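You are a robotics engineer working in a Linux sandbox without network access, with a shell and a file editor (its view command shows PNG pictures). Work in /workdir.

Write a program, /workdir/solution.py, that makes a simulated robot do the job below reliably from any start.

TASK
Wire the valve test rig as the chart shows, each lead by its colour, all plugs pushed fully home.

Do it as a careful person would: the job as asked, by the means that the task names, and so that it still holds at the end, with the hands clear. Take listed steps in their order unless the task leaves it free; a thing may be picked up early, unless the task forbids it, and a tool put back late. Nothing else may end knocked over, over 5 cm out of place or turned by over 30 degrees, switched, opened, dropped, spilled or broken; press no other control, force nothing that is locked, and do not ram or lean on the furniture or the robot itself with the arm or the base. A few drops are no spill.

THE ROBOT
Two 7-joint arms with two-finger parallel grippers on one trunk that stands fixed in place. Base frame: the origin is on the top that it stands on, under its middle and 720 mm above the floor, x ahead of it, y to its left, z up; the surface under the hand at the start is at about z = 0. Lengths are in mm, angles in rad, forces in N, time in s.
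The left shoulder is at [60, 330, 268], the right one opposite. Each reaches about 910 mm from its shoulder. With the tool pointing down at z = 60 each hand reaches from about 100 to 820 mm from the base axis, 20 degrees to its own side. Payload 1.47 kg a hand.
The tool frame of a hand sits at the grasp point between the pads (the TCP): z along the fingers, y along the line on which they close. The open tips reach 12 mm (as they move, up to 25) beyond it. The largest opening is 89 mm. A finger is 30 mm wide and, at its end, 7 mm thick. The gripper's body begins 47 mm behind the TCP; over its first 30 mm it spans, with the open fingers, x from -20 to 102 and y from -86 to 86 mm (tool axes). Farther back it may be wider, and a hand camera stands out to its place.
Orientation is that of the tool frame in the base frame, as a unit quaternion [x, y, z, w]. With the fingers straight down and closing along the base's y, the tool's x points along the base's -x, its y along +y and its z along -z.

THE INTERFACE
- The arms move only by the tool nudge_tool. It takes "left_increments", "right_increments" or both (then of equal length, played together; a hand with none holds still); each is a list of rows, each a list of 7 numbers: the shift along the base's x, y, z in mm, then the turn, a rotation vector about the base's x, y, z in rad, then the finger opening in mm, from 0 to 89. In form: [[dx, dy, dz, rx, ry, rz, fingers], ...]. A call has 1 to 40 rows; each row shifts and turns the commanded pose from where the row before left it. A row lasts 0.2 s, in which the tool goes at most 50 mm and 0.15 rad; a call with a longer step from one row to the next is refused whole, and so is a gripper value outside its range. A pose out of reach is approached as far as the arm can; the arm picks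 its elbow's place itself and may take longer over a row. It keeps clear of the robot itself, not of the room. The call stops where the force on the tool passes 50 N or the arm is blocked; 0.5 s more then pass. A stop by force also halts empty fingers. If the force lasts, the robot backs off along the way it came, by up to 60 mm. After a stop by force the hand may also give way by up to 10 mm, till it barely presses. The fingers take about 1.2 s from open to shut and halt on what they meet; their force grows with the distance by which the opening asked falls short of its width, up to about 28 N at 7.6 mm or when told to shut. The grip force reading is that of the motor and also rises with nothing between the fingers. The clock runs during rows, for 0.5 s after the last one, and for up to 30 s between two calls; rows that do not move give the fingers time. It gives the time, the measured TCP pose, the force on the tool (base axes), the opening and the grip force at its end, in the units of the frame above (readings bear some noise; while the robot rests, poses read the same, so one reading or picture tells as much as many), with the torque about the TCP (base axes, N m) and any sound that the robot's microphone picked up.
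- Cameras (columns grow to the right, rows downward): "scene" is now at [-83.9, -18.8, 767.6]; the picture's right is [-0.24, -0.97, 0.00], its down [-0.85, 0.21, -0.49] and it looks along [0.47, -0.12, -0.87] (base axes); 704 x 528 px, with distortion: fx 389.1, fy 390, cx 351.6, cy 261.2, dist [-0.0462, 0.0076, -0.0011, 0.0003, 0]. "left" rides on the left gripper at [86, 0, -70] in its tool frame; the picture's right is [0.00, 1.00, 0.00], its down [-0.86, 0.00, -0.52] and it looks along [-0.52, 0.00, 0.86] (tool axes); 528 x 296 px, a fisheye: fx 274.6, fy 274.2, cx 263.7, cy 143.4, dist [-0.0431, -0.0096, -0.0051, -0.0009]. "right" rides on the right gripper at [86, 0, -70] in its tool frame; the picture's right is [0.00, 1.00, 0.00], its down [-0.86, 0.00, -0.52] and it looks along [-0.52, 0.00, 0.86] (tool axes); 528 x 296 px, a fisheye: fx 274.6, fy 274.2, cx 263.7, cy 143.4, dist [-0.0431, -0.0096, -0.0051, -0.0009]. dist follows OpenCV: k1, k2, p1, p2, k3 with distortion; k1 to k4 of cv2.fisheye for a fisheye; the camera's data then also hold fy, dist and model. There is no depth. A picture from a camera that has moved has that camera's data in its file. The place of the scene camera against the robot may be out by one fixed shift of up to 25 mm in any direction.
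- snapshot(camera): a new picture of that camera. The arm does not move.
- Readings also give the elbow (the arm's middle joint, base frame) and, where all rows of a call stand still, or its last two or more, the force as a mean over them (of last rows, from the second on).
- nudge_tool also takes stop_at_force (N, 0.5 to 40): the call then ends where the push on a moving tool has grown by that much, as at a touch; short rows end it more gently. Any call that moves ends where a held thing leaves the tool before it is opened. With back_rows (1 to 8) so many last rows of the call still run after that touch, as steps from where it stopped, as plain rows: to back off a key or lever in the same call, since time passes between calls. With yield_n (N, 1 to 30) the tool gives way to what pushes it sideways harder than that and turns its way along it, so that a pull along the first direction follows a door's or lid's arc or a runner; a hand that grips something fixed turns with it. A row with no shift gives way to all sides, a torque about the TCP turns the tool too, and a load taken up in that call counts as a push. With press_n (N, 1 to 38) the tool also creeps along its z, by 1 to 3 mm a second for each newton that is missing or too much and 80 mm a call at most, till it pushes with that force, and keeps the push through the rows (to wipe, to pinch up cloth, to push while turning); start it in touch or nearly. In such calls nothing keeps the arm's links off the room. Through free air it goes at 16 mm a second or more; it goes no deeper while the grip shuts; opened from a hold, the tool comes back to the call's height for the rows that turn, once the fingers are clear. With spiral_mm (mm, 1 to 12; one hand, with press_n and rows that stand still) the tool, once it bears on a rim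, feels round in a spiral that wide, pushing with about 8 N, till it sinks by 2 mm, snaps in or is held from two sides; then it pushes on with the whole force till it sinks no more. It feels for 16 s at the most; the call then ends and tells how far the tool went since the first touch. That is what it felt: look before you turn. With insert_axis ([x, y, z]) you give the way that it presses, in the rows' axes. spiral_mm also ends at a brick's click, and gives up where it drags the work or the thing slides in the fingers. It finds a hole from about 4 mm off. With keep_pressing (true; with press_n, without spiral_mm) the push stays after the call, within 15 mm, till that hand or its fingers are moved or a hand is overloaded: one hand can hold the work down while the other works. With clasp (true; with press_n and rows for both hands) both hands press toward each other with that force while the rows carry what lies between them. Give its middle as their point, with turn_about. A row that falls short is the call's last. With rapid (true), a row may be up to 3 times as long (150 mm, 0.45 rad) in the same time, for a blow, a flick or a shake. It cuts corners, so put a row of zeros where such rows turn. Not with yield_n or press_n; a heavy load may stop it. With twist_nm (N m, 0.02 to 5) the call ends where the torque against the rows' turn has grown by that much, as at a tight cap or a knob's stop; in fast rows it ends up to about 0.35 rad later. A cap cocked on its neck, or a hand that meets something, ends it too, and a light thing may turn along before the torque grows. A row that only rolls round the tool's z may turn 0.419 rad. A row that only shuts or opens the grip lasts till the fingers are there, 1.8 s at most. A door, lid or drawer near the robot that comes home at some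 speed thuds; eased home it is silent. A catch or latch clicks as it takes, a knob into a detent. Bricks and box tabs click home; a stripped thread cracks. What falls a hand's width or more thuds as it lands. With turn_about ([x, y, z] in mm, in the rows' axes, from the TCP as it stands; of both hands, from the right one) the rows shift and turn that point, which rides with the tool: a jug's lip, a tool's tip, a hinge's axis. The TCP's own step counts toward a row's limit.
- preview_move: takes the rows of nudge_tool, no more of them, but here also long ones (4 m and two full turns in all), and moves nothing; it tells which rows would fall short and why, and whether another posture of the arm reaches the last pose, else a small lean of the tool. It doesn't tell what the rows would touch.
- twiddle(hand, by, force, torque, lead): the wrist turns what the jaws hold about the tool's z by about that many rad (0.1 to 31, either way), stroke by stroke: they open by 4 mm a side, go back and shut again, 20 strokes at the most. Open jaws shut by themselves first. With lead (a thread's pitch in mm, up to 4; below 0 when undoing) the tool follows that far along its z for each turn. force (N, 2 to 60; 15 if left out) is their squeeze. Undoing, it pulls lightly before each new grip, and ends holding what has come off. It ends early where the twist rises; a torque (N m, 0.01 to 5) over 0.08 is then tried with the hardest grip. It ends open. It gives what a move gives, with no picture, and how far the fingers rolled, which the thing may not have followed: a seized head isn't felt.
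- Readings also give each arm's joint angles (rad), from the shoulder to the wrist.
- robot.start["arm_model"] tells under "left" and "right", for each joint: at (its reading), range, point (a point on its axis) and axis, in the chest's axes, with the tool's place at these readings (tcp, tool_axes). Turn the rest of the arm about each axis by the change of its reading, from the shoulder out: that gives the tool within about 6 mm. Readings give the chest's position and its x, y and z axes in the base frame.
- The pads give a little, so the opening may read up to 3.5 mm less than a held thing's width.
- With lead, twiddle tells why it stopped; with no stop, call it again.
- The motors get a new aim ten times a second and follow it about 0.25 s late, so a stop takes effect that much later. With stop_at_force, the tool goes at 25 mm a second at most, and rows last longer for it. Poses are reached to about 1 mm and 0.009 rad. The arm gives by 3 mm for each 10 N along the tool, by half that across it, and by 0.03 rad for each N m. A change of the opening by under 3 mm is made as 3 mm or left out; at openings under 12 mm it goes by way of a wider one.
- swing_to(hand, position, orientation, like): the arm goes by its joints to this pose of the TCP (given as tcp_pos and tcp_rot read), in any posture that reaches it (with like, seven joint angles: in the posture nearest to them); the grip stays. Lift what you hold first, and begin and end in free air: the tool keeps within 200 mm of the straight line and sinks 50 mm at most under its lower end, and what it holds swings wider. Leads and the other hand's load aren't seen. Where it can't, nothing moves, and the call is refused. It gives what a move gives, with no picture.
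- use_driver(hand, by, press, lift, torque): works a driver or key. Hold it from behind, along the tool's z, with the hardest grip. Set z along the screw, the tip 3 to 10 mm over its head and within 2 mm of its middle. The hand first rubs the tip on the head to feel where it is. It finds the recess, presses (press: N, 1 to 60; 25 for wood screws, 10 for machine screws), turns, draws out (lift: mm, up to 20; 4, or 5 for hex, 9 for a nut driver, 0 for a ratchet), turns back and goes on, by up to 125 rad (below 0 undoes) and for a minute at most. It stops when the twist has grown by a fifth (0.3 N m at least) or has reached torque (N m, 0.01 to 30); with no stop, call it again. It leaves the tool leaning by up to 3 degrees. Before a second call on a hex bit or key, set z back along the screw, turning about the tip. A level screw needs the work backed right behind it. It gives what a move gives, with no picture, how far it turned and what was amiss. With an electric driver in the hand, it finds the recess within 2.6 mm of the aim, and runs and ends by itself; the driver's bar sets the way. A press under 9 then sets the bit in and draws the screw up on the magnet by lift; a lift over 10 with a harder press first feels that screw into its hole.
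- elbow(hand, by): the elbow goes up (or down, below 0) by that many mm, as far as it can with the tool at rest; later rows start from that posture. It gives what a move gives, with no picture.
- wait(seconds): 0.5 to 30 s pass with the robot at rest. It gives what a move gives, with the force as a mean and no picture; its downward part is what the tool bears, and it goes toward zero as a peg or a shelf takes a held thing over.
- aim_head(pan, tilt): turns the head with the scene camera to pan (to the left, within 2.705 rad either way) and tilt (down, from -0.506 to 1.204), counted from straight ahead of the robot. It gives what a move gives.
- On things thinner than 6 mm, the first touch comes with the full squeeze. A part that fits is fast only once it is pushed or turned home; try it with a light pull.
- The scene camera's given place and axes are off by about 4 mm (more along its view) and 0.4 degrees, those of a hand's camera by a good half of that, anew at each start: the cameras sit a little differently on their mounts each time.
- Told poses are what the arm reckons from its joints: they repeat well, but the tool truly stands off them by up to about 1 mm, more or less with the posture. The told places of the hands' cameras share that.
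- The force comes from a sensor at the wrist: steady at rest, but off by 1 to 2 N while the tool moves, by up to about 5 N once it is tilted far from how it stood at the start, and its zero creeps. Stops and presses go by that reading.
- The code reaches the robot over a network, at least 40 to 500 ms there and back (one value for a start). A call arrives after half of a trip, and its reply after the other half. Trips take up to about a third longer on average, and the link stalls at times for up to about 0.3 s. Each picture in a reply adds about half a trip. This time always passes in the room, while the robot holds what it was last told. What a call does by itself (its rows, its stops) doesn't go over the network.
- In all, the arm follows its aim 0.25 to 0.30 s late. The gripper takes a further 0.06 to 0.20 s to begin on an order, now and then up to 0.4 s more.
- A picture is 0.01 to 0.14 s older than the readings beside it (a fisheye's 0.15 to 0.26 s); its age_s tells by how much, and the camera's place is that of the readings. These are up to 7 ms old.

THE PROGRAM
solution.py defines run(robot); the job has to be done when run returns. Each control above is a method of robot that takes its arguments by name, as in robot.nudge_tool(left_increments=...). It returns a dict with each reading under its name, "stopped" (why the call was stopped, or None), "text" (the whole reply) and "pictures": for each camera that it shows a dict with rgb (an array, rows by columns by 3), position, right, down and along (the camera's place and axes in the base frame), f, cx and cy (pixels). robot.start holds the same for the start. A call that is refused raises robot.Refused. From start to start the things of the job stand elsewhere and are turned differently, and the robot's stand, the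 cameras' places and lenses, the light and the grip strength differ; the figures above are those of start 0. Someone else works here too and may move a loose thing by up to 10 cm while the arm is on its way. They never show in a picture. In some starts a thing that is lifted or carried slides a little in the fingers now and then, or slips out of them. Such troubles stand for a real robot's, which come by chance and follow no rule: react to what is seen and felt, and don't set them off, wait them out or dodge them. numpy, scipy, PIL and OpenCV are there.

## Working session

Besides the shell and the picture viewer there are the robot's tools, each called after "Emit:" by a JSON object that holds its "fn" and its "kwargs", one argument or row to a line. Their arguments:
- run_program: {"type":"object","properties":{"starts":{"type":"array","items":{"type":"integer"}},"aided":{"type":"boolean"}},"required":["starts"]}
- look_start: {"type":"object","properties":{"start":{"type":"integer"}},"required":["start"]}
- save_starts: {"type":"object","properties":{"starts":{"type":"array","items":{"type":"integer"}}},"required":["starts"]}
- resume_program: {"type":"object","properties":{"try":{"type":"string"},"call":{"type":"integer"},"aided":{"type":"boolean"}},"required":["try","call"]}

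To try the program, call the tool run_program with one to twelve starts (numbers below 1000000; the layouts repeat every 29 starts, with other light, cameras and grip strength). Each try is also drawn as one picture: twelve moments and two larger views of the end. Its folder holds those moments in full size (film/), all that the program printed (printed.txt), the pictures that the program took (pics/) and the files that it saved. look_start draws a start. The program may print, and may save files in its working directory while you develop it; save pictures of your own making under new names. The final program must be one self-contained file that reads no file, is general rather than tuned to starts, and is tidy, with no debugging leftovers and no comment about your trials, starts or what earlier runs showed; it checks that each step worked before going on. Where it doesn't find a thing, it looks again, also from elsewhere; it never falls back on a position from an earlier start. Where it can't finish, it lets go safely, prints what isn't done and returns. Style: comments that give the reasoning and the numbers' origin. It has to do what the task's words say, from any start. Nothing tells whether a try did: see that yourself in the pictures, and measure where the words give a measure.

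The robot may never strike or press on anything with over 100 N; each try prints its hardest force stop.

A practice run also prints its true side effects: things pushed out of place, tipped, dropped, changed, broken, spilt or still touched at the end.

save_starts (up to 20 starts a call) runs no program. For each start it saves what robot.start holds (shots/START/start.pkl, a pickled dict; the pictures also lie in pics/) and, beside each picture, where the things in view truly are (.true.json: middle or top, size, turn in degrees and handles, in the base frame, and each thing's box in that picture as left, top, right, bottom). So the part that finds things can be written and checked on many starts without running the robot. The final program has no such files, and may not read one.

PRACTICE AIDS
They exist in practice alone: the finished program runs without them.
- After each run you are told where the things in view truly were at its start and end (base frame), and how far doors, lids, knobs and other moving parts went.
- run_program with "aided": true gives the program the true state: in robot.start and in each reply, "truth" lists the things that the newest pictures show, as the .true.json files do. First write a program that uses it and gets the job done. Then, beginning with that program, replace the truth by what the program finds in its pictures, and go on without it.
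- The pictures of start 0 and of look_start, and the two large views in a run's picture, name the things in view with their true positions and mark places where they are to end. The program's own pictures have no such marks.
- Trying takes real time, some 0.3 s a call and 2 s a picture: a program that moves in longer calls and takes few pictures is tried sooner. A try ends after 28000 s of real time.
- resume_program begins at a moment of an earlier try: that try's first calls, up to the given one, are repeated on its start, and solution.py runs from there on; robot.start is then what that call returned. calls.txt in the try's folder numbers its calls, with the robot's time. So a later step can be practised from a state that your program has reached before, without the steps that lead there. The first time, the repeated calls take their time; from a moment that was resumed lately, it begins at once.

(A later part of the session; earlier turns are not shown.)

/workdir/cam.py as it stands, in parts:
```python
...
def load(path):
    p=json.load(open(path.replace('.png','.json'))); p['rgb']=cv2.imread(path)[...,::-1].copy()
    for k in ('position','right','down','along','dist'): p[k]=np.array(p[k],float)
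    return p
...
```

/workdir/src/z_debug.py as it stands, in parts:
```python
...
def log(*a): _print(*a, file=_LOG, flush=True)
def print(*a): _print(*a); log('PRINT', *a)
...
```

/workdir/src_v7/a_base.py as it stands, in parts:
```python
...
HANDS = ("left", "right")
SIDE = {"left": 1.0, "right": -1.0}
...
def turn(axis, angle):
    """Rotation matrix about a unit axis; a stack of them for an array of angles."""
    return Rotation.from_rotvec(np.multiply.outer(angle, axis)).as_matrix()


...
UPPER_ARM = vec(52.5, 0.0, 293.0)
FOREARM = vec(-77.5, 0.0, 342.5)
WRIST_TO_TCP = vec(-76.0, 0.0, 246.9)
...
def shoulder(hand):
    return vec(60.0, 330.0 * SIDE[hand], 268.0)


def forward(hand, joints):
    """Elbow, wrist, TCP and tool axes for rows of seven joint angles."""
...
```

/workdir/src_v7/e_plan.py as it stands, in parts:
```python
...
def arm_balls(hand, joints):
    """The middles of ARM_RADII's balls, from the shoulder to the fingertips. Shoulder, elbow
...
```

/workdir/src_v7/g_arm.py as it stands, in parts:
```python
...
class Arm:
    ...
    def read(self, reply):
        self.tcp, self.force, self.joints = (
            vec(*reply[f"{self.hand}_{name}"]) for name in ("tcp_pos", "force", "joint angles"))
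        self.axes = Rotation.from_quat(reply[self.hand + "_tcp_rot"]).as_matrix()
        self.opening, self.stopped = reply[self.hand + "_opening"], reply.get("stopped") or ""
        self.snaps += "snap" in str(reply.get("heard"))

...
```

```bash
cd /workdir && ls runs/043_start183; sed -n 712,718p runs/043_start183/calls.txt | cut -c1-400; grep -E "^(710|711|712|714|715|716|717|718|1376|1378|1379|1607|1609|1663|1665|1666|1698|1700|1701) " runs/043_start183/log.txt | cut -c1-260; cat src/a_base.py src/e_plan.py
```

```text
calls.txt
film
film.png
log.txt
meta.pkl
pics
printed.txt
solution.py
712 964.2 s nudge_tool
713 964.5 s snapshot
714 965.9 s nudge_tool
715 969.6 s nudge_tool
716 973.3 s nudge_tool
717 974.4 s swing_to
718 975.5 s swing_to
710 hover<connect snap left
711 t963 travel<come_near l swing  -> [183.1 401.9  51.6] [105.6  -0.1 -10.1] F [0.1 0.4 0.3] M [-5  1  1] op 23.7 g 0.1 gap 77 q4 2.94 q7 2.41 Q 0.55,-0.25,-0.50,2.94,2.58,-0.55,2.41  
712 t964 come_near<connect l nudge [0. 0. 0.] -> [183.  401.8  51.8] [105.6  -0.2 -10.2] F [0.1 0.3 0.2] M [-4  1  1] op 23.7 g 0.1 gap 76 q4 2.94 q7 2.41 Q 0.54,-0.25,-0.49,2.94,2.58,-0.56,2.41  
714 t966 land<take l nudge stop [ 0.2 -0.9 -6.7] -> [183.  401.9  51.8] [105.6  -0.2 -10.2] F [0.  0.5 0.2] M [-6  0  0] op 23.7 g 0.0 gap 76 q4 2.94 q7 2.41 Q 0.54,-0.25,-0.49,2.94,2.58,-0.56,2.41  
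715 t970 touch_down<<genexpr> l nudge stop [  0.2  -1.  -28.7] -> [183.  401.9  51.8] [105.6  -0.2 -10.2] F [0.  0.4 0.1] M [-5  1  0] op 23.7 g 0.0 gap 76 q4 2.94 q7 2.41 Q 0.54,-0.25,-0.49,2.94,2.58,-0.56,2.41  
716 t973 touch_down<<genexpr> l nudge stop [  0.2  -1.  -28.7] -> [183.  401.9  51.8] [105.6  -0.2 -10.2] F [0.1 0.4 0.3] M [-5  1  0] op 23.7 g 0.1 gap 76 q4 2.94 q7 2.41 Q 0.54,-0.25,-0.49,2.94,2.58,-0.56,2.41  
717 t974 park<let_go l swing  -> [182.8 401.7 102.5] [105.6  -0.2 -10.1] F [-0.2  0.4  0. ] M [-6 -2 -1] op 23.7 g 0.0 gap 66 q4 2.89 q7 2.31 Q 0.48,-0.47,-0.44,2.89,2.63,-0.81,2.31  
718 t976 park<let_go l swing  -> [182.6 401.4 151.7] [105.6  -0.2 -10.1] F [0.1 0.6 0. ] M [-7  1  1] op 23.7 g 0.1 gap 69 q4 2.82 q7 2.25 Q 0.46,-0.61,-0.40,2.82,2.68,-1.02,2.25  
1376 t1846 come_near<tow l nudge [0. 0. 0.] -> [197.9 356.3  51. ] [107.8  -0.   -5.8] F [-0.6  0.6 -0.7] M [-7 -7  1] op 16.6 g 0.1 gap 83 q4 2.90 q7 2.52 Q 0.85,-0.25,-0.65,2.90,2.67,-0.55,2.52  
1378 t1848 land<take l nudge stop [-0.4 -0.5 -6.7] -> [197.9 356.3  51. ] [107.8  -0.   -5.8] F [-0.6  0.7 -0.7] M [-8 -7  0] op 16.6 g 0.1 gap 83 q4 2.90 q7 2.52 Q 0.85,-0.25,-0.65,2.90,2.67,-0.55,2.52  
1379 t1852 touch_down<<genexpr> l nudge stop [ -0.4  -0.5 -28.7] -> [197.9 356.3  51. ] [107.8  -0.   -5.8] F [-0.5  0.7 -0.7] M [-9 -6  1] op 16.6 g 0.0 gap 83 q4 2.90 q7 2.52 Q 0.85,-0.25,-0.65,2.90,2.67,-0.55,2.52  
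1607 t2214 come_near<tow l nudge [0. 0. 0.] -> [202.9 327.   51.6] [-80.1  -0.2  -5.6] F [-0.9  0.8 -1.5] M [-13 -13   3] op 16.6 g 0.1 gap 90 q4 2.93 q7 -0.67 Q 1.10,-0.51,-0.94,2.93,2.54,-0.57,-0.67  
1609 t2215 land<take l nudge stop [-0.1 -0.2 -7.3] -> [203.  326.6  50.3] [-80.1  -0.2  -5.6] F [-1.   0.8 -1.4] M [-13 -15   3] op 16.6 g 0.1 gap 90 q4 2.93 q7 -0.67 Q 1.10,-0.50,-0.94,2.93,2.54,-0.57,-0.67  
1663 t2296 come_near<tow l nudge [0. 0. 0.] -> [205.4 320.3  51.5] [101.1   0.1  -5.7] F [-0.7  0.7 -1. ] M [ -8 -10   1] op 16.6 g 0.0 gap 88 q4 2.85 q7 2.52 Q 1.03,-0.20,-0.64,2.85,2.75,-0.54,2.52  
1665 t2298 land<take l nudge stop [-0.4 -0.3 -7.2] -> [205.5 320.2  44.2] [99.8  0.1 -5.8] F [-0.7  0.5 -1.2] M [ -5 -10   1] op 16.6 g 0.0 gap 90 q4 2.86 q7 2.49 Q 1.04,-0.17,-0.65,2.86,2.76,-0.51,2.49  
1666 t2300 touch_down<<genexpr> l nudge stop [ -0.5  -0.2 -21.9] -> [205.  320.   26.7] [99.8 -0.3 -5.7] F [-0.6  0.2 -0.5] M [-6 -8  2] op 16.6 g 0.1 gap 85 q4 2.86 q7 2.46 Q 1.06,-0.08,-0.67,2.86,2.79,-0.41,2.46  stopped in row 11 (left hand): the force on t
1698 t2343 come_near<connect l nudge [0. 0. 0.] -> [197.1 411.9  52.3] [109.4  -0.2 -10.1] F [-0.7  0.6 -0.8] M [ -6 -10   1] op 24.4 g 0.2 gap 81 q4 2.87 q7 2.36 Q 0.55,-0.18,-0.59,2.87,2.60,-0.55,2.36  
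1700 t2345 land<take l nudge stop [-0.5  0.3 -7.2] -> [196.6 411.9  45.2] [108.5   0.1 -10. ] F [-0.5  0.3 -0.6] M [-4 -8  2] op 24.4 g 0.0 gap 77 q4 2.87 q7 2.34 Q 0.56,-0.15,-0.60,2.87,2.60,-0.51,2.34  
1701 t2348 touch_down<<genexpr> l nudge stop [ -0.    0.3 -22.1] -> [196.9 411.9  27.3] [108.6  -0.  -10. ] F [-0.7  0.6 -0.5] M [ -8 -12   0] op 24.4 g 0.1 gap 66 q4 2.87 q7 2.33 Q 0.56,-0.05,-0.61,2.87,2.63,-0.41,2.33  stopped in row 12 (left hand): the forc
"""Wires the valve test rig as its chart shows.

The rig is found by its coloured sockets, and each hand camera is calibrated on its own fingers.
Then the work goes in rounds: both arms stand back, the three cameras survey the mat, and one arm
makes one move. It picks up a plug and pushes it into its socket until it snaps, or it first tows
the lead to where the plug can be gripped. Each move is checked by sight and by feel. One that
fails is undone, and the next survey decides anew. Last, every plug is inspected from close by.

Lengths are in mm, angles in rad and forces in N. The sizes of the rig, the leads and the robot's
parts were measured in camera pictures. Where the rig and the leads are is always seen afresh.
"""
from contextlib import suppress
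from functools import cached_property, lru_cache
from itertools import islice, permutations, product

import cv2
import numpy as np
from scipy import ndimage, optimize, sparse
from scipy.sparse import csgraph
from scipy.spatial.distance import cdist
from scipy.spatial.transform import Rotation

HANDS = ("left", "right")
SIDE = {"left": 1.0, "right": -1.0}
X, Y, Z = np.eye(3)


def vec(*values):
    return np.array(values, float)


def unit(v):
    return v / np.linalg.norm(v, axis=-1, keepdims=True)


def wrap(angle):
    return (angle + np.pi) % (2 * np.pi) - np.pi


def turn(axis, angle):
    """Rotation matrix about a unit axis; a stack of them for an array of angles."""
    return Rotation.from_rotvec(np.multiply.outer(angle, axis)).as_matrix()


def heading(yaw):
    return vec(np.cos(yaw), np.sin(yaw), 0.0)


def box_distance(points, boxes):
    """Distance to the nearest of several boxes, each given by its low and high corner."""
    gaps = (points[..., k, None] - np.clip(points[..., k, None], *boxes[:, :, k].T) for k in range(3))
    return np.sqrt(sum(gap ** 2 for gap in gaps).min(-1))


def behind_boxes(points, eye, boxes):
    """Whether any box stands between the eye and each point."""
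    share = (boxes - points[:, None, None]) / (eye - points + 1e-9)[:, None, None]
    return (np.maximum(share.min(2).max(2), 0) < np.minimum(share.max(2).min(2), 1)).any(1)


def segment_distance(points, a, b):
    along = np.clip(((points - a) * (b - a)).sum(-1) / (((b - a) ** 2).sum(-1) + 1e-9), 0, 1)
    return np.linalg.norm(points - a - along[..., None] * (b - a), axis=-1)


def tool_axes(yaw, tilt, roll=0.0):
    """Tool frame for a plug that points along yaw: the fingers close across it and lean
    forward by tilt, the camera is behind it, and roll leans the hand about the plug."""
    return turn(Z, yaw) @ turn(X, roll) @ turn(Y, -tilt) @ np.diag([-1.0, 1.0, -1.0])


# ---------------------------------------------------------------------------- kinematics

# Link offsets with all joints at zero, read off robot.start["arm_model"]. The joints turn
# about z, y, z, y, z, y, z; on the left arm the z joints count the other way.
UPPER_ARM = vec(52.5, 0.0, 293.0)
FOREARM = vec(-77.5, 0.0, 342.5)
WRIST_TO_TCP = vec(-76.0, 0.0, 246.9)
# The joints' ranges, from the same source.
JOINT_LOW = vec(-3.054, -2.024, -3.054, -0.052, -3.054, -1.658, -3.054)
JOINT_HIGH = vec(3.054, 2.059, 3.054, 3.159, 3.054, 3.106, 3.054)


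def shoulder(hand):
    return vec(60.0, 330.0 * SIDE[hand], 268.0)


def forward(hand, joints):
    """Elbow, wrist, TCP and tool axes for rows of seven joint angles."""
    q = np.atleast_2d(joints) * np.where(np.arange(7) % 2, 1.0, -SIDE[hand])
    frame = turn(Z, q[:, 0]) @ turn(Y, q[:, 1]) @ turn(Z, q[:, 2])
    elbow = shoulder(hand) + frame @ UPPER_ARM
    frame = frame @ turn(Y, q[:, 3])
    wrist = elbow + frame @ FOREARM
    frame = frame @ turn(Z, q[:, 4]) @ turn(Y, q[:, 5])
    return elbow, wrist, wrist + frame @ WRIST_TO_TCP, frame @ turn(Z, q[:, 6] + np.pi)


def postures(hand, tcp, axes, step=0.05):
    """All postures that reach a pose, sampled over the last joint. That joint fixes the wrist
    point, the wrist's distance fixes the elbow's bend, and the arm then swivels about the
    shoulder-wrist line until the axes of joints 5 and 6 are square."""
    sign = -SIDE[hand]
    q7 = np.arange(-2.95, 2.951, step)
    frame6 = axes @ turn(Z, -np.pi - sign * q7)
    line = tcp - frame6 @ WRIST_TO_TCP - shoulder(hand)
    a, b = np.linalg.norm(UPPER_ARM), np.linalg.norm(FOREARM)
    cos_bend = ((line ** 2).sum(1) - a * a - b * b) / (2 * a * b)
    q4 = (np.arccos(np.clip(cos_bend, -1, 1)) + np.arctan2(UPPER_ARM[0], UPPER_ARM[2])
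          - np.arctan2(FOREARM[0], FOREARM[2]))
    bend = turn(Y, q4)
    along, local = unit(line), unit(UPPER_ARM + bend @ FOREARM)
    normal = np.cross(local, Y)
    axis5, axis6 = bend[:, :, 2], frame6[:, :, 1]
    lengthwise = (axis6 * along).sum(1)
    e1 = unit(axis6 - lengthwise[:, None] * along)
    cos_swivel = (-(axis5 * local).sum(1) * lengthwise
                  / ((axis5 * normal).sum(1) * (axis6 * e1).sum(1)))
    solvable = (abs(cos_bend) < 1) & (abs(cos_swivel) < 1)
    sin_swivel = np.sqrt(np.clip(1 - cos_swivel ** 2, 0, 1))
    found = []
    for way in (1, -1):
        n = cos_swivel[:, None] * e1 + way * sin_swivel[:, None] * np.cross(along, e1)
        frame3 = (np.stack([along, np.cross(n, along), n], 2)
                  @ np.stack([local, np.broadcast_to(Y, local.shape), normal], 1))
        rest = (frame3 @ bend).transpose(0, 2, 1) @ frame6
        for lean in (1, -1):
            q = np.stack([sign * np.arctan2(lean * frame3[:, 1, 2], lean * frame3[:, 0, 2]),
                          lean * np.arccos(np.clip(frame3[:, 2, 2], -1, 1)),
                          sign * np.arctan2(lean * frame3[:, 2, 1], -lean * frame3[:, 2, 0]),
                          q4,
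                          sign * np.arctan2(-rest[:, 0, 1], rest[:, 1, 1]),
                          np.arctan2(-rest[:, 2, 0], rest[:, 2, 2]),
                          q7], 1)
            found.append(q[solvable & ((q > JOINT_LOW + 0.04) & (q < JOINT_HIGH - 0.04)).all(1)])
    return np.concatenate(found)


# -------------------------------------------------------------------- clearance and paths

# A pose is (x, y, z, yaw, tilt, roll) of the TCP. Along a route yaw is not wrapped, so that it
# also tells which way round the hand turns.

# The shut hand as balls in the tool frame: x, y, z, radius, and how far each moves along y
# for a millimetre of opening.
HAND_BALLS = np.array(
    [[x, y * side, z, r, spread * side] for side in (1, -1) for x, y, z, r, spread in (
        (8, 0, 17, 8, 0.5), (-8, 0, 17, 8, 0.5), (8, 6, -5, 9, 0.5), (-8, 6, -5, 9, 0.5),  # fingers
        (15, 7, 24.9, 0, 0.5), (-15, 7, 24.9, 0, 0.5),                                     # corners
        (0, 10, -26, 18, 0.5), (0, 39, -50, 19.5, 0.25), (0, 15, -55, 20, 0),              # links
        (0, 33, -80, 22, 0), (0, 16, -115, 38, 0), (-43, 12, -94, 16, 0))]                 # body
    + [[88, 0, -72, 24, 0], [50, 0, -85, 24, 0], [0, 0, -165, 48, 0]])           # camera, flange
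# The radii of the balls that enclose an arm; arm_balls places them.
ARM_RADII = vec(60, 60, 80, 62, 62, 60, 60, 75, 70, 55, 52, 66, 30, 34)
MOTOR_ROOM = vec(122, 164)  # the robot keeps its wrist and its flange this far from a shoulder's motor
COLUMN_RADIUS = 60.0
# The robot itself stops the gripper's axis and the camera this far from a column.
GUARDED, GUARD_ROOM = np.array([[0, 0, -60], [88, 0, -72]]), vec(78, 40)


def moved(pose, shift):
    return pose + np.r_[shift, 0, 0, 0]


def column_gap(points, hands=HANDS):
    return np.min([segment_distance(points, shoulder(hand) * (1, 1, 0), shoulder(hand))
                   for hand in hands], 0) - COLUMN_RADIUS


def hand_gap(rig, pose, opening=OPEN):
    """Least distance from the hand to the fixtures, the mast and the arms' columns."""
    axes = tool_axes(*pose[3:])
    balls = pose[:3] + (HAND_BALLS[:, :3] + HAND_BALLS[:, 4:] * opening * Y) @ axes.T
    return min((np.minimum(rig.gap(balls), column_gap(balls)) - HAND_BALLS[:, 3]).min(),
               (column_gap(pose[:3] + GUARDED @ axes.T) - GUARD_ROOM).min())


def arm_balls(hand, joints):
    """The middles of ARM_RADII's balls, from the shoulder to the fingertips. Shoulder, elbow
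    and forearm bulge along their joints' axes."""
    elbow, wrist, tcp, axes = forward(hand, joints)
    hinge = turn(Z, -SIDE[hand] * np.atleast_2d(joints)[:, 0]) @ Y * -SIDE[hand]
    across, near = unit(np.cross(elbow - shoulder(hand), wrist - elbow)), (2 * elbow + wrist) / 3
    on_hand = [tcp + axes @ point for point in (-247 * Z, -160 * Z, -60 * Z, vec(88, 0, -72), 5 * Z)]
    return np.stack([shoulder(hand) + 110 * hinge, shoulder(hand) - 60 * hinge,
                     (shoulder(hand) + elbow) / 2, elbow + 80 * across, elbow - 80 * across,
                     near + 55 * across, near - 55 * across, (elbow + 2 * wrist) / 3, wrist]
                    + on_hand, 1)


def arm_gap(rig, hand, joints, other):
    """Least distance from an arm's links to the room, to its own shoulder and to the other arm,
    which stands at the joint angles other."""
    other_hand = HANDS[hand == HANDS[0]]
    balls, others = arm_balls(hand, joints), arm_balls(other_hand, other)[0]
    links = balls[:, 2:10]
    room = np.minimum.reduce([rig.gap(links), links[..., 2] - 40, column_gap(links, [other_hand])])
    apart = (cdist(balls.reshape(-1, 3), others) - ARM_RADII).min(1).reshape(balls.shape[:2])
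    folded = [np.linalg.norm(balls[:, (8, 10)] - motor, axis=2) - MOTOR_ROOM
              for motor in (balls[:, :1], others[0])]
    return np.hstack([room - ARM_RADII[2:10], apart - ARM_RADII, *folded]).min(1)


def joint_move_is_clear(rig, hand, a, b, other):
    """Whether the joints can go straight from a to b with the hand high above the leads."""
    joints = np.linspace(a, b, int(abs(b - a).max() / 0.1) + 2)
    balls = arm_balls(hand, joints)[:, 10:]
    room = np.minimum.reduce([rig.gap(balls), column_gap(balls) - 12, balls[..., 2] - 120])
    return (room - ARM_RADII[10:]).min() > 3 and arm_gap(rig, hand, joints, other).min() > 10


def steps(waypoints):
    """Poses along a route, close enough for a swing to keep to a straight line."""
    poses = [waypoints[0]]
    for a, b in zip(waypoints, waypoints[1:]):
        stride = 70 if min(a[2], b[2]) < 160 else 110
        count = int(max(np.linalg.norm((b - a)[:3]) / stride, abs(b - a)[3:].max() / 0.45)) + 1
        poses += list(np.linspace(a, b, count + 1)[1:])
    return poses


@lru_cache(4096)
def rate_postures(rig, hand, pose, other):
    """The usable postures for a pose, and their costs. Cheap is an upright elbow with room round
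    it, no joint near its end and a wrist that is not straight."""
    options = postures(hand, vec(*pose[:3]), tool_axes(*pose[3:]))
    options = options[(options[:, 3] < 3.06) & (abs(options[:, 5]) > 0.2)]
    margin = np.minimum(options - JOINT_LOW, JOINT_HIGH - options)
    margin[:, 3] *= 2           # the elbow works close to its end all over this table
    margin[:, 5] = np.minimum(margin[:, 5], abs(options[:, 5]))
    cost = (8 * (np.maximum(0.5 - margin, 0) ** 2).sum(1) + options ** 2 @ (0.1, 0, 0.1, 0, 0.05, 0, 0)
            + ((566 - forward(hand, options)[0][:, 2]) / 120) ** 2)
    options, cost = options[cost < 9], cost[cost < 9]
    gap = arm_gap(rig, hand, options, other) if len(options) else cost
    return options[gap > 10], (cost + 3 * np.maximum(1 - gap / 50, 0) ** 2)[gap > 10]


def plan_postures(rig, hand, poses, other, start=None, finish=None):
    """The cheapest chain of postures through closely spaced poses, with little joint travel, or
    None. It begins at the joint angles start, and ends where the joints can go straight on to
    finish, if these are given."""
    layers, links, total = [], [], 0.0
    for pose in poses:
        if start is not None and not layers:
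            options, cost = start[None], np.zeros(1)
        else:
            options, cost = rate_postures(rig, hand, tuple(pose.round(3)), tuple(other))
        if layers and len(options):
            # With the upper arm upright, joints 1 and 3 trade against each other so fast that
            # the sampled postures lie wider apart.
            limit = 1.5 if len(layers[-1]) == 1 and abs(layers[-1][0, 1]) < 0.25 else 0.75
            way = total + np.where(cdist(options, layers[-1], "chebyshev") < limit,
                                   3 * cdist(options, layers[-1], "sqeuclidean"), np.inf)
            cost = cost + way.min(1)
            links.append(way.argmin(1))
        if not np.isfinite(cost).any():
            return None
        total = cost
        layers.append(options)
    if finish is not None:
        total = total + 0.1 * ((layers[-1] - finish) ** 2).sum(1)
    for index in np.argsort(total)[:np.isfinite(total).sum():3][:12]:
        if finish is None or joint_move_is_clear(rig, hand, layers[-1][index], finish, other):
            chain = [layers[-1][index]]
            for options, link in zip(layers[-2::-1], links[::-1]):
                index = link[index]
                chain.append(options[index])
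            return chain[::-1]
    return None
```

```bash
cd /workdir && cat > t90.py <<'EOF'
exec(open('dev.py').read())
import re
ok=[];bad=[]
for f in sorted(glob.glob('runs/0[2-4]*/log.txt')):
    prev={}
    for l in open(f):
        m=re.match(r'(\d+) t\d+ (\S+) ([lr]) (\w+)( stop)? *(\[[^\]]*\])? -> \[([^\]]*)\].* Q (\S+)(.*)',l)
        if not m or 'aim_h' in l: continue
        h=HANDS[m[3]=='r']; p=np.array(m[7].split(),float); q=np.array(m[8].split(','),float)
        if m[4]=='nudge' and m[6] and h in prev and 'stopped' not in m[9]:
            c=np.array(m[6][1:-1].split(),float); d=p-prev[h]
            if np.linalg.norm(c)>6 and np.linalg.norm(c-d)>5 and not m[2].startswith(('push','shove')): bad.append((f[5:-8],int(m[1]),m[2],h,q,c,d,p))
            elif np.linalg.norm(c)>6: ok.append((h,q,f[5:-8],int(m[1])))
        prev[h]=p
print(len(ok),len(bad))
pickle.dump((ok,bad),open('guard.pkl','wb'))
for b in bad:
    h,q=b[3],b[4]; B=arm_balls(h,q)[0]
    print(b[0],b[1],b[2][:12],h[0],q,b[7].round(0),'wrist-motor %.0f flange-motor %.0f wrist-sh %.0f flange-sh %.0f'%(np.linalg.norm(B[8]-B[0]),np.linalg.norm(B[10]-B[0]),np.linalg.norm(B[8]-shoulder(h)),np.linalg.norm(B[10]-shoulder(h))))
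EOF
python t90.py | cut -c1-220 | tail -70
```

```text
026_start16 607 touch_down<t r [ 0.37 -0.58 -0.69  3.06 -0.73  1.2  -0.12] [ 156. -416.   49.] wrist-motor 247 flange-motor 273 wrist-sh 163 flange-sh 197
026_start9 156 park<let_go r [ 0.66  0.21  0.57  1.96 -0.36  1.53 -0.37] [266.   5. 181.] wrist-motor 423 flange-motor 423 wrist-sh 463 flange-sh 463
030_start126 173 travel<conne r [ 1.53 -0.61 -0.63  2.87  2.6  -0.68  0.34] [ 203. -219.  100.] wrist-motor 298 flange-motor 252 wrist-sh 220 flange-sh 156
030_start126 174 travel<conne r [ 1.53 -0.61 -0.63  2.87  2.6  -0.68  0.33] [ 203. -218.  100.] wrist-motor 298 flange-motor 252 wrist-sh 220 flange-sh 156
030_start126 224 travel<conne r [ 1.41 -0.58 -0.64  2.86  2.6  -0.66  0.36] [ 219. -235.   99.] wrist-motor 301 flange-motor 256 wrist-sh 223 flange-sh 160
030_start126 225 travel<conne r [ 1.41 -0.58 -0.64  2.86  2.6  -0.66  0.36] [ 219. -235.   99.] wrist-motor 301 flange-motor 256 wrist-sh 223 flange-sh 160
030_start126 1639 travel<conne r [ 1.3  -0.61 -0.63  2.88  2.62 -0.67  0.25] [ 220. -252.   99.] wrist-motor 295 flange-motor 248 wrist-sh 217 flange-sh 152
030_start126 1640 travel<conne r [ 1.3  -0.61 -0.63  2.88  2.62 -0.67  0.25] [ 220. -252.   99.] wrist-motor 295 flange-motor 248 wrist-sh 217 flange-sh 152
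030_start126 1941 travel<conne r [ 1.24 -0.64 -0.65  2.89  2.57 -0.68  0.3 ] [ 227. -268.   98.] wrist-motor 293 flange-motor 251 wrist-sh 214 flange-sh 153
030_start126 1992 travel<conne r [ 1.23 -0.64 -0.64  2.89  2.59 -0.68  0.27] [ 225. -266.   98.] wrist-motor 293 flange-motor 248 wrist-sh 214 flange-sh 151
030_start126 2107 travel<conne r [ 1.35 -0.63 -0.64  2.88  2.6  -0.68  0.27] [ 216. -248.  100.] wrist-motor 296 flange-motor 250 wrist-sh 217 flange-sh 153
030_start126 2108 travel<conne r [ 1.35 -0.63 -0.64  2.88  2.6  -0.68  0.27] [ 216. -248.  100.] wrist-motor 296 flange-motor 250 wrist-sh 217 flange-sh 153
030_start126 2379 travel<conne r [ 0.79 -0.59 -0.62  2.88  2.63 -0.65  0.22] [ 238. -334.   97.] wrist-motor 294 flange-motor 248 wrist-sh 217 flange-sh 153
030_start126 2430 travel<conne r [ 0.79 -0.59 -0.61  2.88  2.63 -0.65  0.22] [ 238. -334.   96.] wrist-motor 294 flange-motor 248 wrist-sh 217 flange-sh 153
030_start126 2516 travel<conne r [ 0.77 -0.59 -0.62  2.88  2.63 -0.65  0.21] [ 237. -338.   96.] wrist-motor 294 flange-motor 248 wrist-sh 217 flange-sh 153
030_start126 2566 travel<conne r [ 0.66 -0.57 -0.56  2.88  2.71 -0.63  0.07] [ 234. -339.   97.] wrist-motor 290 flange-motor 240 wrist-sh 217 flange-sh 149
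030_start126 2612 touch_down<t r [ 0.04 -0.24 -0.62  2.94  2.54 -0.41  1.55] [ 149. -461.   34.] wrist-motor 277 flange-motor 256 wrist-sh 199 flange-sh 165
030_start126 2719 travel<conne r [ 0.74 -0.61 -0.61  2.89  2.65 -0.65  0.14] [ 232. -337.   96.] wrist-motor 291 flange-motor 244 wrist-sh 214 flange-sh 149
030_start126 2720 travel<conne r [ 0.74 -0.61 -0.61  2.89  2.65 -0.65  0.14] [ 232. -337.   96.] wrist-motor 291 flange-motor 244 wrist-sh 214 flange-sh 149
030_start126 2778 travel<conne r [ 0.74 -0.61 -0.6   2.89  2.65 -0.65  0.14] [ 232. -336.   97.] wrist-motor 290 flange-motor 243 wrist-sh 214 flange-sh 149
030_start126 2779 travel<conne r [ 0.74 -0.61 -0.6   2.89  2.65 -0.65  0.14] [ 232. -336.   97.] wrist-motor 290 flange-motor 243 wrist-sh 214 flange-sh 149
030_start126 2893 travel<conne r [ 0.75 -0.6  -0.6   2.88  2.65 -0.66  0.16] [ 233. -337.   96.] wrist-motor 293 flange-motor 245 wrist-sh 217 flange-sh 151
030_start126 2894 travel<conne r [ 0.75 -0.6  -0.6   2.88  2.65 -0.66  0.16] [ 233. -337.   96.] wrist-motor 293 flange-motor 245 wrist-sh 217 flange-sh 151
030_start128 518 take<tow r [ 0.53 -0.63 -0.61  3.08 -0.69  1.23 -0.14] [ 167. -392.   56.] wrist-motor 236 flange-motor 262 wrist-sh 157 flange-sh 189
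030_start128 519 touch_down<t r [ 0.53 -0.63 -0.61  3.08 -0.69  1.23 -0.14] [ 167. -392.   56.] wrist-motor 236 flange-motor 262 wrist-sh 157 flange-sh 189
031_start157 522 touch_down<l r [ 0.67 -0.64 -0.78  3.06 -0.76  1.25 -0.07] [ 171. -392.   52.] wrist-motor 251 flange-motor 274 wrist-sh 163 flange-sh 194
033_start161 593 touch_down<< r [ 0.41 -0.59 -0.72  3.06 -0.74  1.21 -0.11] [ 157. -416.   50.] wrist-motor 248 flange-motor 274 wrist-sh 163 flange-sh 197
033_start161 594 touch_down<< r [ 0.41 -0.59 -0.72  3.06 -0.74  1.21 -0.11] [ 157. -416.   50.] wrist-motor 248 flange-motor 274 wrist-sh 163 flange-sh 197
033_start167 400 touch_down<< r [ 0.95 -0.15 -0.53  2.87  2.69 -0.54  2.51] [ 205. -338.   49.] wrist-motor 291 flange-motor 249 wrist-sh 220 flange-sh 161
033_start167 401 touch_down<< r [ 0.95 -0.15 -0.53  2.87  2.69 -0.54  2.51] [ 205. -338.   49.] wrist-motor 291 flange-motor 249 wrist-sh 220 flange-sh 161
043_start167 355 touch_down<< r [ 1.06 -0.17 -0.64  2.88  2.64 -0.55  2.56] [ 205. -342.   49.] wrist-motor 296 flange-motor 254 wrist-sh 217 flange-sh 161
043_start167 356 touch_down<< r [ 1.06 -0.17 -0.64  2.88  2.64 -0.55  2.56] [ 205. -342.   49.] wrist-motor 296 flange-motor 254 wrist-sh 217 flange-sh 161
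043_start183 714 land<take l [ 0.54 -0.25 -0.49  2.94  2.58 -0.56  2.41] [183. 402.  52.] wrist-motor 268 flange-motor 239 wrist-sh 199 flange-sh 149
043_start183 715 touch_down<< l [ 0.54 -0.25 -0.49  2.94  2.58 -0.56  2.41] [183. 402.  52.] wrist-motor 268 flange-motor 239 wrist-sh 199 flange-sh 149
043_start183 716 touch_down<< l [ 0.54 -0.25 -0.49  2.94  2.58 -0.56  2.41] [183. 402.  52.] wrist-motor 268 flange-motor 239 wrist-sh 199 flange-sh 149
043_start183 1132 land<take l [ 0.56 -0.24 -0.52  2.93  2.6  -0.56  2.44] [182. 400.  53.] wrist-motor 273 flange-motor 241 wrist-sh 202 flange-sh 150
043_start183 1133 touch_down<< l [ 0.56 -0.24 -0.52  2.93  2.6  -0.56  2.44] [182. 400.  53.] wrist-motor 273 flange-motor 241 wrist-sh 202 flange-sh 150
043_start183 1134 touch_down<< l [ 0.56 -0.24 -0.52  2.93  2.6  -0.56  2.44] [182. 400.  53.] wrist-motor 273 flange-motor 241 wrist-sh 202 flange-sh 150
043_start183 1378 land<take l [ 0.85 -0.25 -0.65  2.9   2.67 -0.55  2.52] [198. 356.  51.] wrist-motor 291 flange-motor 247 wrist-sh 211 flange-sh 154
043_start183 1379 touch_down<< l [ 0.85 -0.25 -0.65  2.9   2.67 -0.55  2.52] [198. 356.  51.] wrist-motor 291 flange-motor 247 wrist-sh 211 flange-sh 154
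043_start183 1380 touch_down<< l [ 0.85 -0.25 -0.65  2.9   2.67 -0.55  2.52] [198. 356.  51.] wrist-motor 291 flange-motor 247 wrist-sh 211 flange-sh 154
043_start183 1406 land<take l [ 0.98 -0.29 -0.75  2.91  2.6  -0.57  2.62] [198. 356.  52.] wrist-motor 294 flange-motor 252 wrist-sh 208 flange-sh 154
043_start183 1407 touch_down<< l [ 0.98 -0.29 -0.75  2.91  2.6  -0.57  2.62] [198. 356.  52.] wrist-motor 294 flange-motor 252 wrist-sh 208 flange-sh 154
043_start183 1408 touch_down<< l [ 0.98 -0.29 -0.75  2.91  2.6  -0.57  2.62] [198. 356.  52.] wrist-motor 294 flange-motor 252 wrist-sh 208 flange-sh 154
043_start183 1431 travel<come_ l [ 0.71 -0.92 -1.51  2.8   2.55 -0.75 -1.39] [194. 365.  61.] wrist-motor 350 flange-motor 277 wrist-sh 240 flange-sh 174
043_start183 1434 land<take l [ 0.71 -0.92 -1.51  2.81  2.55 -0.74 -1.39] [194. 365.  60.] wrist-motor 347 flange-motor 275 wrist-sh 237 flange-sh 172
043_start183 1435 touch_down<< l [ 0.71 -0.92 -1.51  2.81  2.55 -0.74 -1.39] [194. 365.  60.] wrist-motor 347 flange-motor 275 wrist-sh 237 flange-sh 172
043_start183 1436 touch_down<< l [ 0.71 -0.92 -1.51  2.81  2.55 -0.74 -1.39] [194. 365.  60.] wrist-motor 347 flange-motor 275 wrist-sh 237 flange-sh 172
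043_start183 1461 travel<come_ l [ 0.72 -0.91 -1.5   2.81  2.57 -0.74 -1.39] [195. 362.  62.] wrist-motor 347 flange-motor 274 wrist-sh 237 flange-sh 170
043_start183 1464 land<take l [ 0.72 -0.91 -1.5   2.81  2.57 -0.74 -1.39] [195. 362.  62.] wrist-motor 347 flange-motor 274 wrist-sh 237 flange-sh 170
043_start183 1465 touch_down<< l [ 0.72 -0.91 -1.5   2.81  2.57 -0.74 -1.39] [195. 362.  62.] wrist-motor 347 flange-motor 274 wrist-sh 237 flange-sh 170
043_start183 1466 touch_down<< l [ 0.72 -0.91 -1.5   2.81  2.57 -0.74 -1.39] [195. 362.  62.] wrist-motor 347 flange-motor 274 wrist-sh 237 flange-sh 170
043_start183 1494 land<take l [ 0.95 -0.53 -0.96  2.93  2.53 -0.6  -0.8 ] [199. 352.  53.] wrist-motor 298 flange-motor 254 wrist-sh 202 flange-sh 152
043_start183 1495 touch_down<< l [ 0.95 -0.53 -0.96  2.93  2.53 -0.6  -0.8 ] [199. 352.  53.] wrist-motor 298 flange-motor 254 wrist-sh 202 flange-sh 152
043_start183 1496 touch_down<< l [ 0.95 -0.53 -0.96  2.93  2.53 -0.6  -0.8 ] [199. 352.  53.] wrist-motor 298 flange-motor 254 wrist-sh 202 flange-sh 152
043_start183 1524 land<take l [ 0.96 -0.55 -0.94  2.94  2.52 -0.6  -0.72] [199. 348.  54.] wrist-motor 294 flange-motor 252 wrist-sh 199 flange-sh 150
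043_start183 1525 touch_down<< l [ 0.96 -0.55 -0.94  2.94  2.52 -0.6  -0.72] [199. 348.  54.] wrist-motor 294 flange-motor 252 wrist-sh 199 flange-sh 150
043_start183 1526 touch_down<< l [ 0.96 -0.55 -0.94  2.94  2.52 -0.6  -0.72] [199. 348.  54.] wrist-motor 294 flange-motor 252 wrist-sh 199 flange-sh 150
043_start183 1554 touch_down<< l [ 0.95 -0.23 -0.65  2.89  2.68 -0.54  2.51] [202. 341.  49.] wrist-motor 293 flange-motor 249 wrist-sh 214 flange-sh 156
043_start183 1555 touch_down<< l [ 0.95 -0.23 -0.65  2.89  2.68 -0.54  2.51] [202. 341.  49.] wrist-motor 293 flange-motor 249 wrist-sh 214 flange-sh 156
043_start183 1582 touch_down<< l [ 0.95 -0.22 -0.66  2.88  2.7  -0.53  2.53] [202. 341.  48.] wrist-motor 297 flange-motor 251 wrist-sh 217 flange-sh 159
043_start183 1583 touch_down<< l [ 0.95 -0.22 -0.66  2.88  2.7  -0.53  2.53] [202. 341.  48.] wrist-motor 297 flange-motor 251 wrist-sh 217 flange-sh 159
043_start183 1609 land<take l [ 1.1  -0.5  -0.94  2.93  2.54 -0.57 -0.67] [203. 327.  50.] wrist-motor 297 flange-motor 254 wrist-sh 202 flange-sh 154
043_start183 1610 touch_down<< l [ 1.1  -0.5  -0.94  2.93  2.54 -0.57 -0.67] [203. 327.  50.] wrist-motor 297 flange-motor 254 wrist-sh 202 flange-sh 154
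043_start183 1611 touch_down<< l [ 1.1  -0.5  -0.94  2.93  2.54 -0.57 -0.67] [203. 327.  50.] wrist-motor 297 flange-motor 254 wrist-sh 202 flange-sh 154
043_start183 1637 land<take l [ 1.1  -0.52 -0.93  2.94  2.52 -0.57 -0.58] [204. 327.  50.] wrist-motor 294 flange-motor 253 wrist-sh 199 flange-sh 153
043_start183 1638 touch_down<< l [ 1.1  -0.52 -0.93  2.94  2.52 -0.57 -0.58] [204. 327.  50.] wrist-motor 294 flange-motor 253 wrist-sh 199 flange-sh 153
043_start183 1639 touch_down<< l [ 1.1  -0.52 -0.93  2.94  2.52 -0.57 -0.58] [204. 327.  50.] wrist-motor 294 flange-motor 253 wrist-sh 199 flange-sh 153
043_start196 486 touch_down<< r [ 1.21 -0.16 -0.77  2.88  2.6  -0.53  2.6 ] [ 209. -340.   44.] wrist-motor 304 flange-motor 263 wrist-sh 217 flange-sh 165
043_start196 487 touch_down<< r [ 1.21 -0.16 -0.77  2.88  2.6  -0.53  2.6 ] [ 209. -340.   44.] wrist-motor 304 flange-motor 263 wrist-sh 217 flange-sh 165
```

```bash
cd /workdir && cat > t91.py <<'EOF'
exec(open('dev.py').read())
ok,bad=pickle.load(open('guard.pkl','rb'))
bad=[b for b in bad if b[4][4]>2]
def pts(h,q):
    e,w,t,a=forward(h,q); q=np.atleast_2d(q)
    s=np.array([1,SIDE[h],1]); f6=a@turn(Z,-np.pi+SIDE[h]*q[:,6])
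    return (t-shoulder(h)),a,f6,w-shoulder(h),e-shoulder(h)
def stack(items):
    out=[pts(h,q) for h,q in items]; return [np.concatenate([o[k] for o in out]) for k in range(5)]
B=stack([(b[3],b[4]) for b in bad]); O=stack([(o[0],o[1]) for o in ok])
res=[]
for tz in range(-260,-40,10):
  for ox in (-40,-20,0,20,40):
    for hz in range(-200,60,10):
        def d(S): return np.linalg.norm(S[0]+S[1]@(tz*Z)+S[2]@(ox*X)-hz*Z,axis=1)
        db,do=d(B),d(O); thr=np.percentile(db,90)
        res.append(((do<thr).sum(),db.std(),tz,ox,hz,db.min(),thr,db.max(),do.min()))
res.sort()
for r in res[:15]: print(np.round(r,1))
res.sort(key=lambda r:r[1])
print()
for r in res[:10]: print(np.round(r,1))
# axis distance
for tz in range(-240,-40,20):
    def d(S): return np.linalg.norm((S[0]+S[1]@(tz*Z))[:,:2],axis=1)
    db,do=d(B),d(O); print(tz,db.min().round(),np.percentile(db,90).round(),db.max().round(),db.std().round(1),do.min().round(),(do<np.percentile(db,90)).sum())
EOF
python t91.py
```

```text
[ 30.    5.  -90.  -20.  -20.  158.  171.1 188.1 157. ]
[ 30.    5.7 -90.  -20.  -10.  162.5 177.6 194.8 161.6]
[ 31.    6.  -80.  -20.  -10.  168.6 184.3 202.4 167.7]
[ 31.    7.4 -80.  -20.   10.  179.8 198.7 217.1 178.9]
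[ 32.    4.7 -80.  -20.  -30.  159.2 171.  188.7 158.3]
[ 32.    5.1 -70.  -20.  -30.  164.9 177.3 196.  164. ]
[ 32.    5.3 -80.  -20.  -20.  163.7 177.5 195.4 162.8]
[ 32.    6.3 -70.  -20.  -10.  175.1 191.2 210.2 174.3]
[ 32.    6.7 -80.  -20.    0.  174.  191.4 209.6 173.1]
[ 32.    7.6 -70.  -20.   10.  187.  206.2 225.2 186.1]
[ 32.    8.1 -80.  -20.   20.  185.9 206.3 224.7 185.1]
[ 32.    8.7 -80.  -20.   30.  192.4 214.1 232.6 191.6]
[ 32.    9.4 -70.  -20.   40.  207.  230.  249.1 206.3]
[ 32.    9.9 -70.  -20.   50.  214.3 238.3 257.4 213.6]
[ 33.    5.4 -50.  -20.  -40.  172.2 183.9 204.2 171.2]

[  52.     3.9 -110.   -20.   -40.   142.5  150.8  163.   141.4]
[  49.     3.9 -100.   -20.   -40.   146.3  155.   169.1  145.4]
[ 47.    4.  -90.    0.  -40.  163.3 172.3 184.6 163.7]
[  51.     4.  -120.   -40.   -40.   125.6  136.2  149.2  122.4]
[ 46.    4.  -80.    0.  -40.  168.9 177.5 191.1 168.3]
[  50.     4.  -100.     0.   -40.   158.   167.5  178.5  158.3]
[ 42.    4.1 -90.  -20.  -40.  150.5 160.2 175.5 149.6]
[  58.     4.1 -100.   -20.   -50.   142.7  151.9  163.7  141.1]
[ 46.    4.1 -80.    0.  -50.  163.4 172.  185.3 163.7]
[  62.     4.1 -130.   -40.   -40.   123.   134.1  143.7  118.7]
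-240 136.0 178.0 182.0 13.0 131.0 226
-220 137.0 172.0 175.0 10.4 133.0 185
-200 137.0 165.0 169.0 8.3 134.0 152
-180 137.0 160.0 163.0 6.8 135.0 132
-160 137.0 155.0 159.0 6.2 135.0 102
-140 137.0 155.0 162.0 6.6 136.0 105
-120 137.0 158.0 166.0 7.8 137.0 119
-100 138.0 162.0 169.0 9.2 138.0 164
-80 138.0 165.0 172.0 10.8 139.0 203
-60 138.0 168.0 175.0 12.4 134.0 229
```

```bash
cd /workdir && cat > t92.py <<'EOF'
exec(open('dev.py').read())
ok,bad=pickle.load(open('guard.pkl','rb'))
bad=[b for b in bad if b[4][4]>2]
seen=set(); bad=[b for b in bad if not (tuple(b[4].round(1)) in seen or seen.add(tuple(b[4].round(1))))]
def frames(items):
    Q=np.array([q for h,q in items]); q=Q*np.where(np.arange(7)%2,1,1)   # as the right arm (mirror of the left)
    F=[];P=[]
    f=turn(Z,q[:,0]); o=np.zeros((len(q),3)); F.append(np.broadcast_to(np.eye(3),f.shape)); P.append(o)
    F.append(f);P.append(o); f=f@turn(Y,q[:,1]); F.append(f);P.append(o); f=f@turn(Z,q[:,2]); F.append(f);P.append(o)
    o=o+f@UPPER_ARM; f=f@turn(Y,q[:,3]); F.append(f);P.append(o); o=o+f@FOREARM; f=f@turn(Z,q[:,4]); F.append(f);P.append(o)
    f=f@turn(Y,q[:,5]); F.append(f);P.append(o); o=o+f@WRIST_TO_TCP; F.append(f@turn(Z,q[:,6]+np.pi));P.append(o)
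    return F,P
B=frames([(b[3],b[4]) for b in bad]); O=frames([(o[0],o[1]) for o in ok])
near=np.linalg.norm(O[1][7][:,:2],axis=1)<260; print(len(bad),len(ok),near.sum())
O=([f[near] for f in O[0]],[p[near] for p in O[1]]); okn=[o for o,n in zip(ok,near) if n]
def dist(S,i,j,x): return np.linalg.norm(S[1][i]+S[0][i]@x[:3]-S[1][j]-S[0][j]@x[3:6],axis=1)
rng=np.random.default_rng(0)
for i in (0,1,2,3):
  for j in (5,6,7):
    best=None
    for t in range(25):
        c=np.r_[[0,0,-30 if i<2 else 40],{5:[0,0,0],6:[-76,0,50],7:[0,0,-130]}[j]]
        x0=np.r_[c+rng.normal(0,40,6),150]
        def res(x): return np.r_[dist(B,i,j,x)-x[6], 0.5*np.minimum(dist(O,i,j,x)-x[6],0), 0.02*(x[:6]-c)]
        r=optimize.least_squares(res,x0)
        if best is None or r.cost<best.cost: best=r
    x=best.x; print(i,j,round(best.cost,1),x.round(0),dist(B,i,j,x).std().round(1),(dist(O,i,j,x)<x[6]).sum(),(dist(O,i,j,x)<x[6]+5).sum())
EOF
python t92.py
```

```text
25 6477 1113
0 5 12.2 [   0.    3.  -13. -129.  -71. -170.  125.] 0.3 24 175
0 6 189.3 [ -40.    8.  -30. -122.  -31.  118.  143.] 3.4 31 67
0 7 181.4 [-16.   6. -91.  11.  -1. -55. 175.] 3.4 31 74
1 5 12.0 [   2.   -3.  -12. -129.  -68. -170.  124.] 0.3 23 176
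1 6 282.2 [-11. -12. -26. -80.  23. 129. 170.] 4.6 20 59
1 7 214.1 [ -9. -22. -89.  14.  -5. -49. 153.] 3.7 19 47
2 5 17.5 [  16.   -5.  134. -201. -132.  -33.  187.] 0.5 39 233
2 6 21.4 [  6. -13. 330.  -8.  20.   2. 401.] 0.5 27 691
2 7 28.3 [  -2.  -14.  322.    1.   -2. -304.  304.] 0.6 27 405
3 5 5.7 [103.  -1. 133. -49. -34.  15. 191.] 0.2 65 400
3 6 8.1 [122.  10. 153.   0.  -4.   2. 196.] 0.2 60 966
3 7 22.3 [  83.  -64.  231.   -0.   -0. -303.  196.] 0.7 53 502
```

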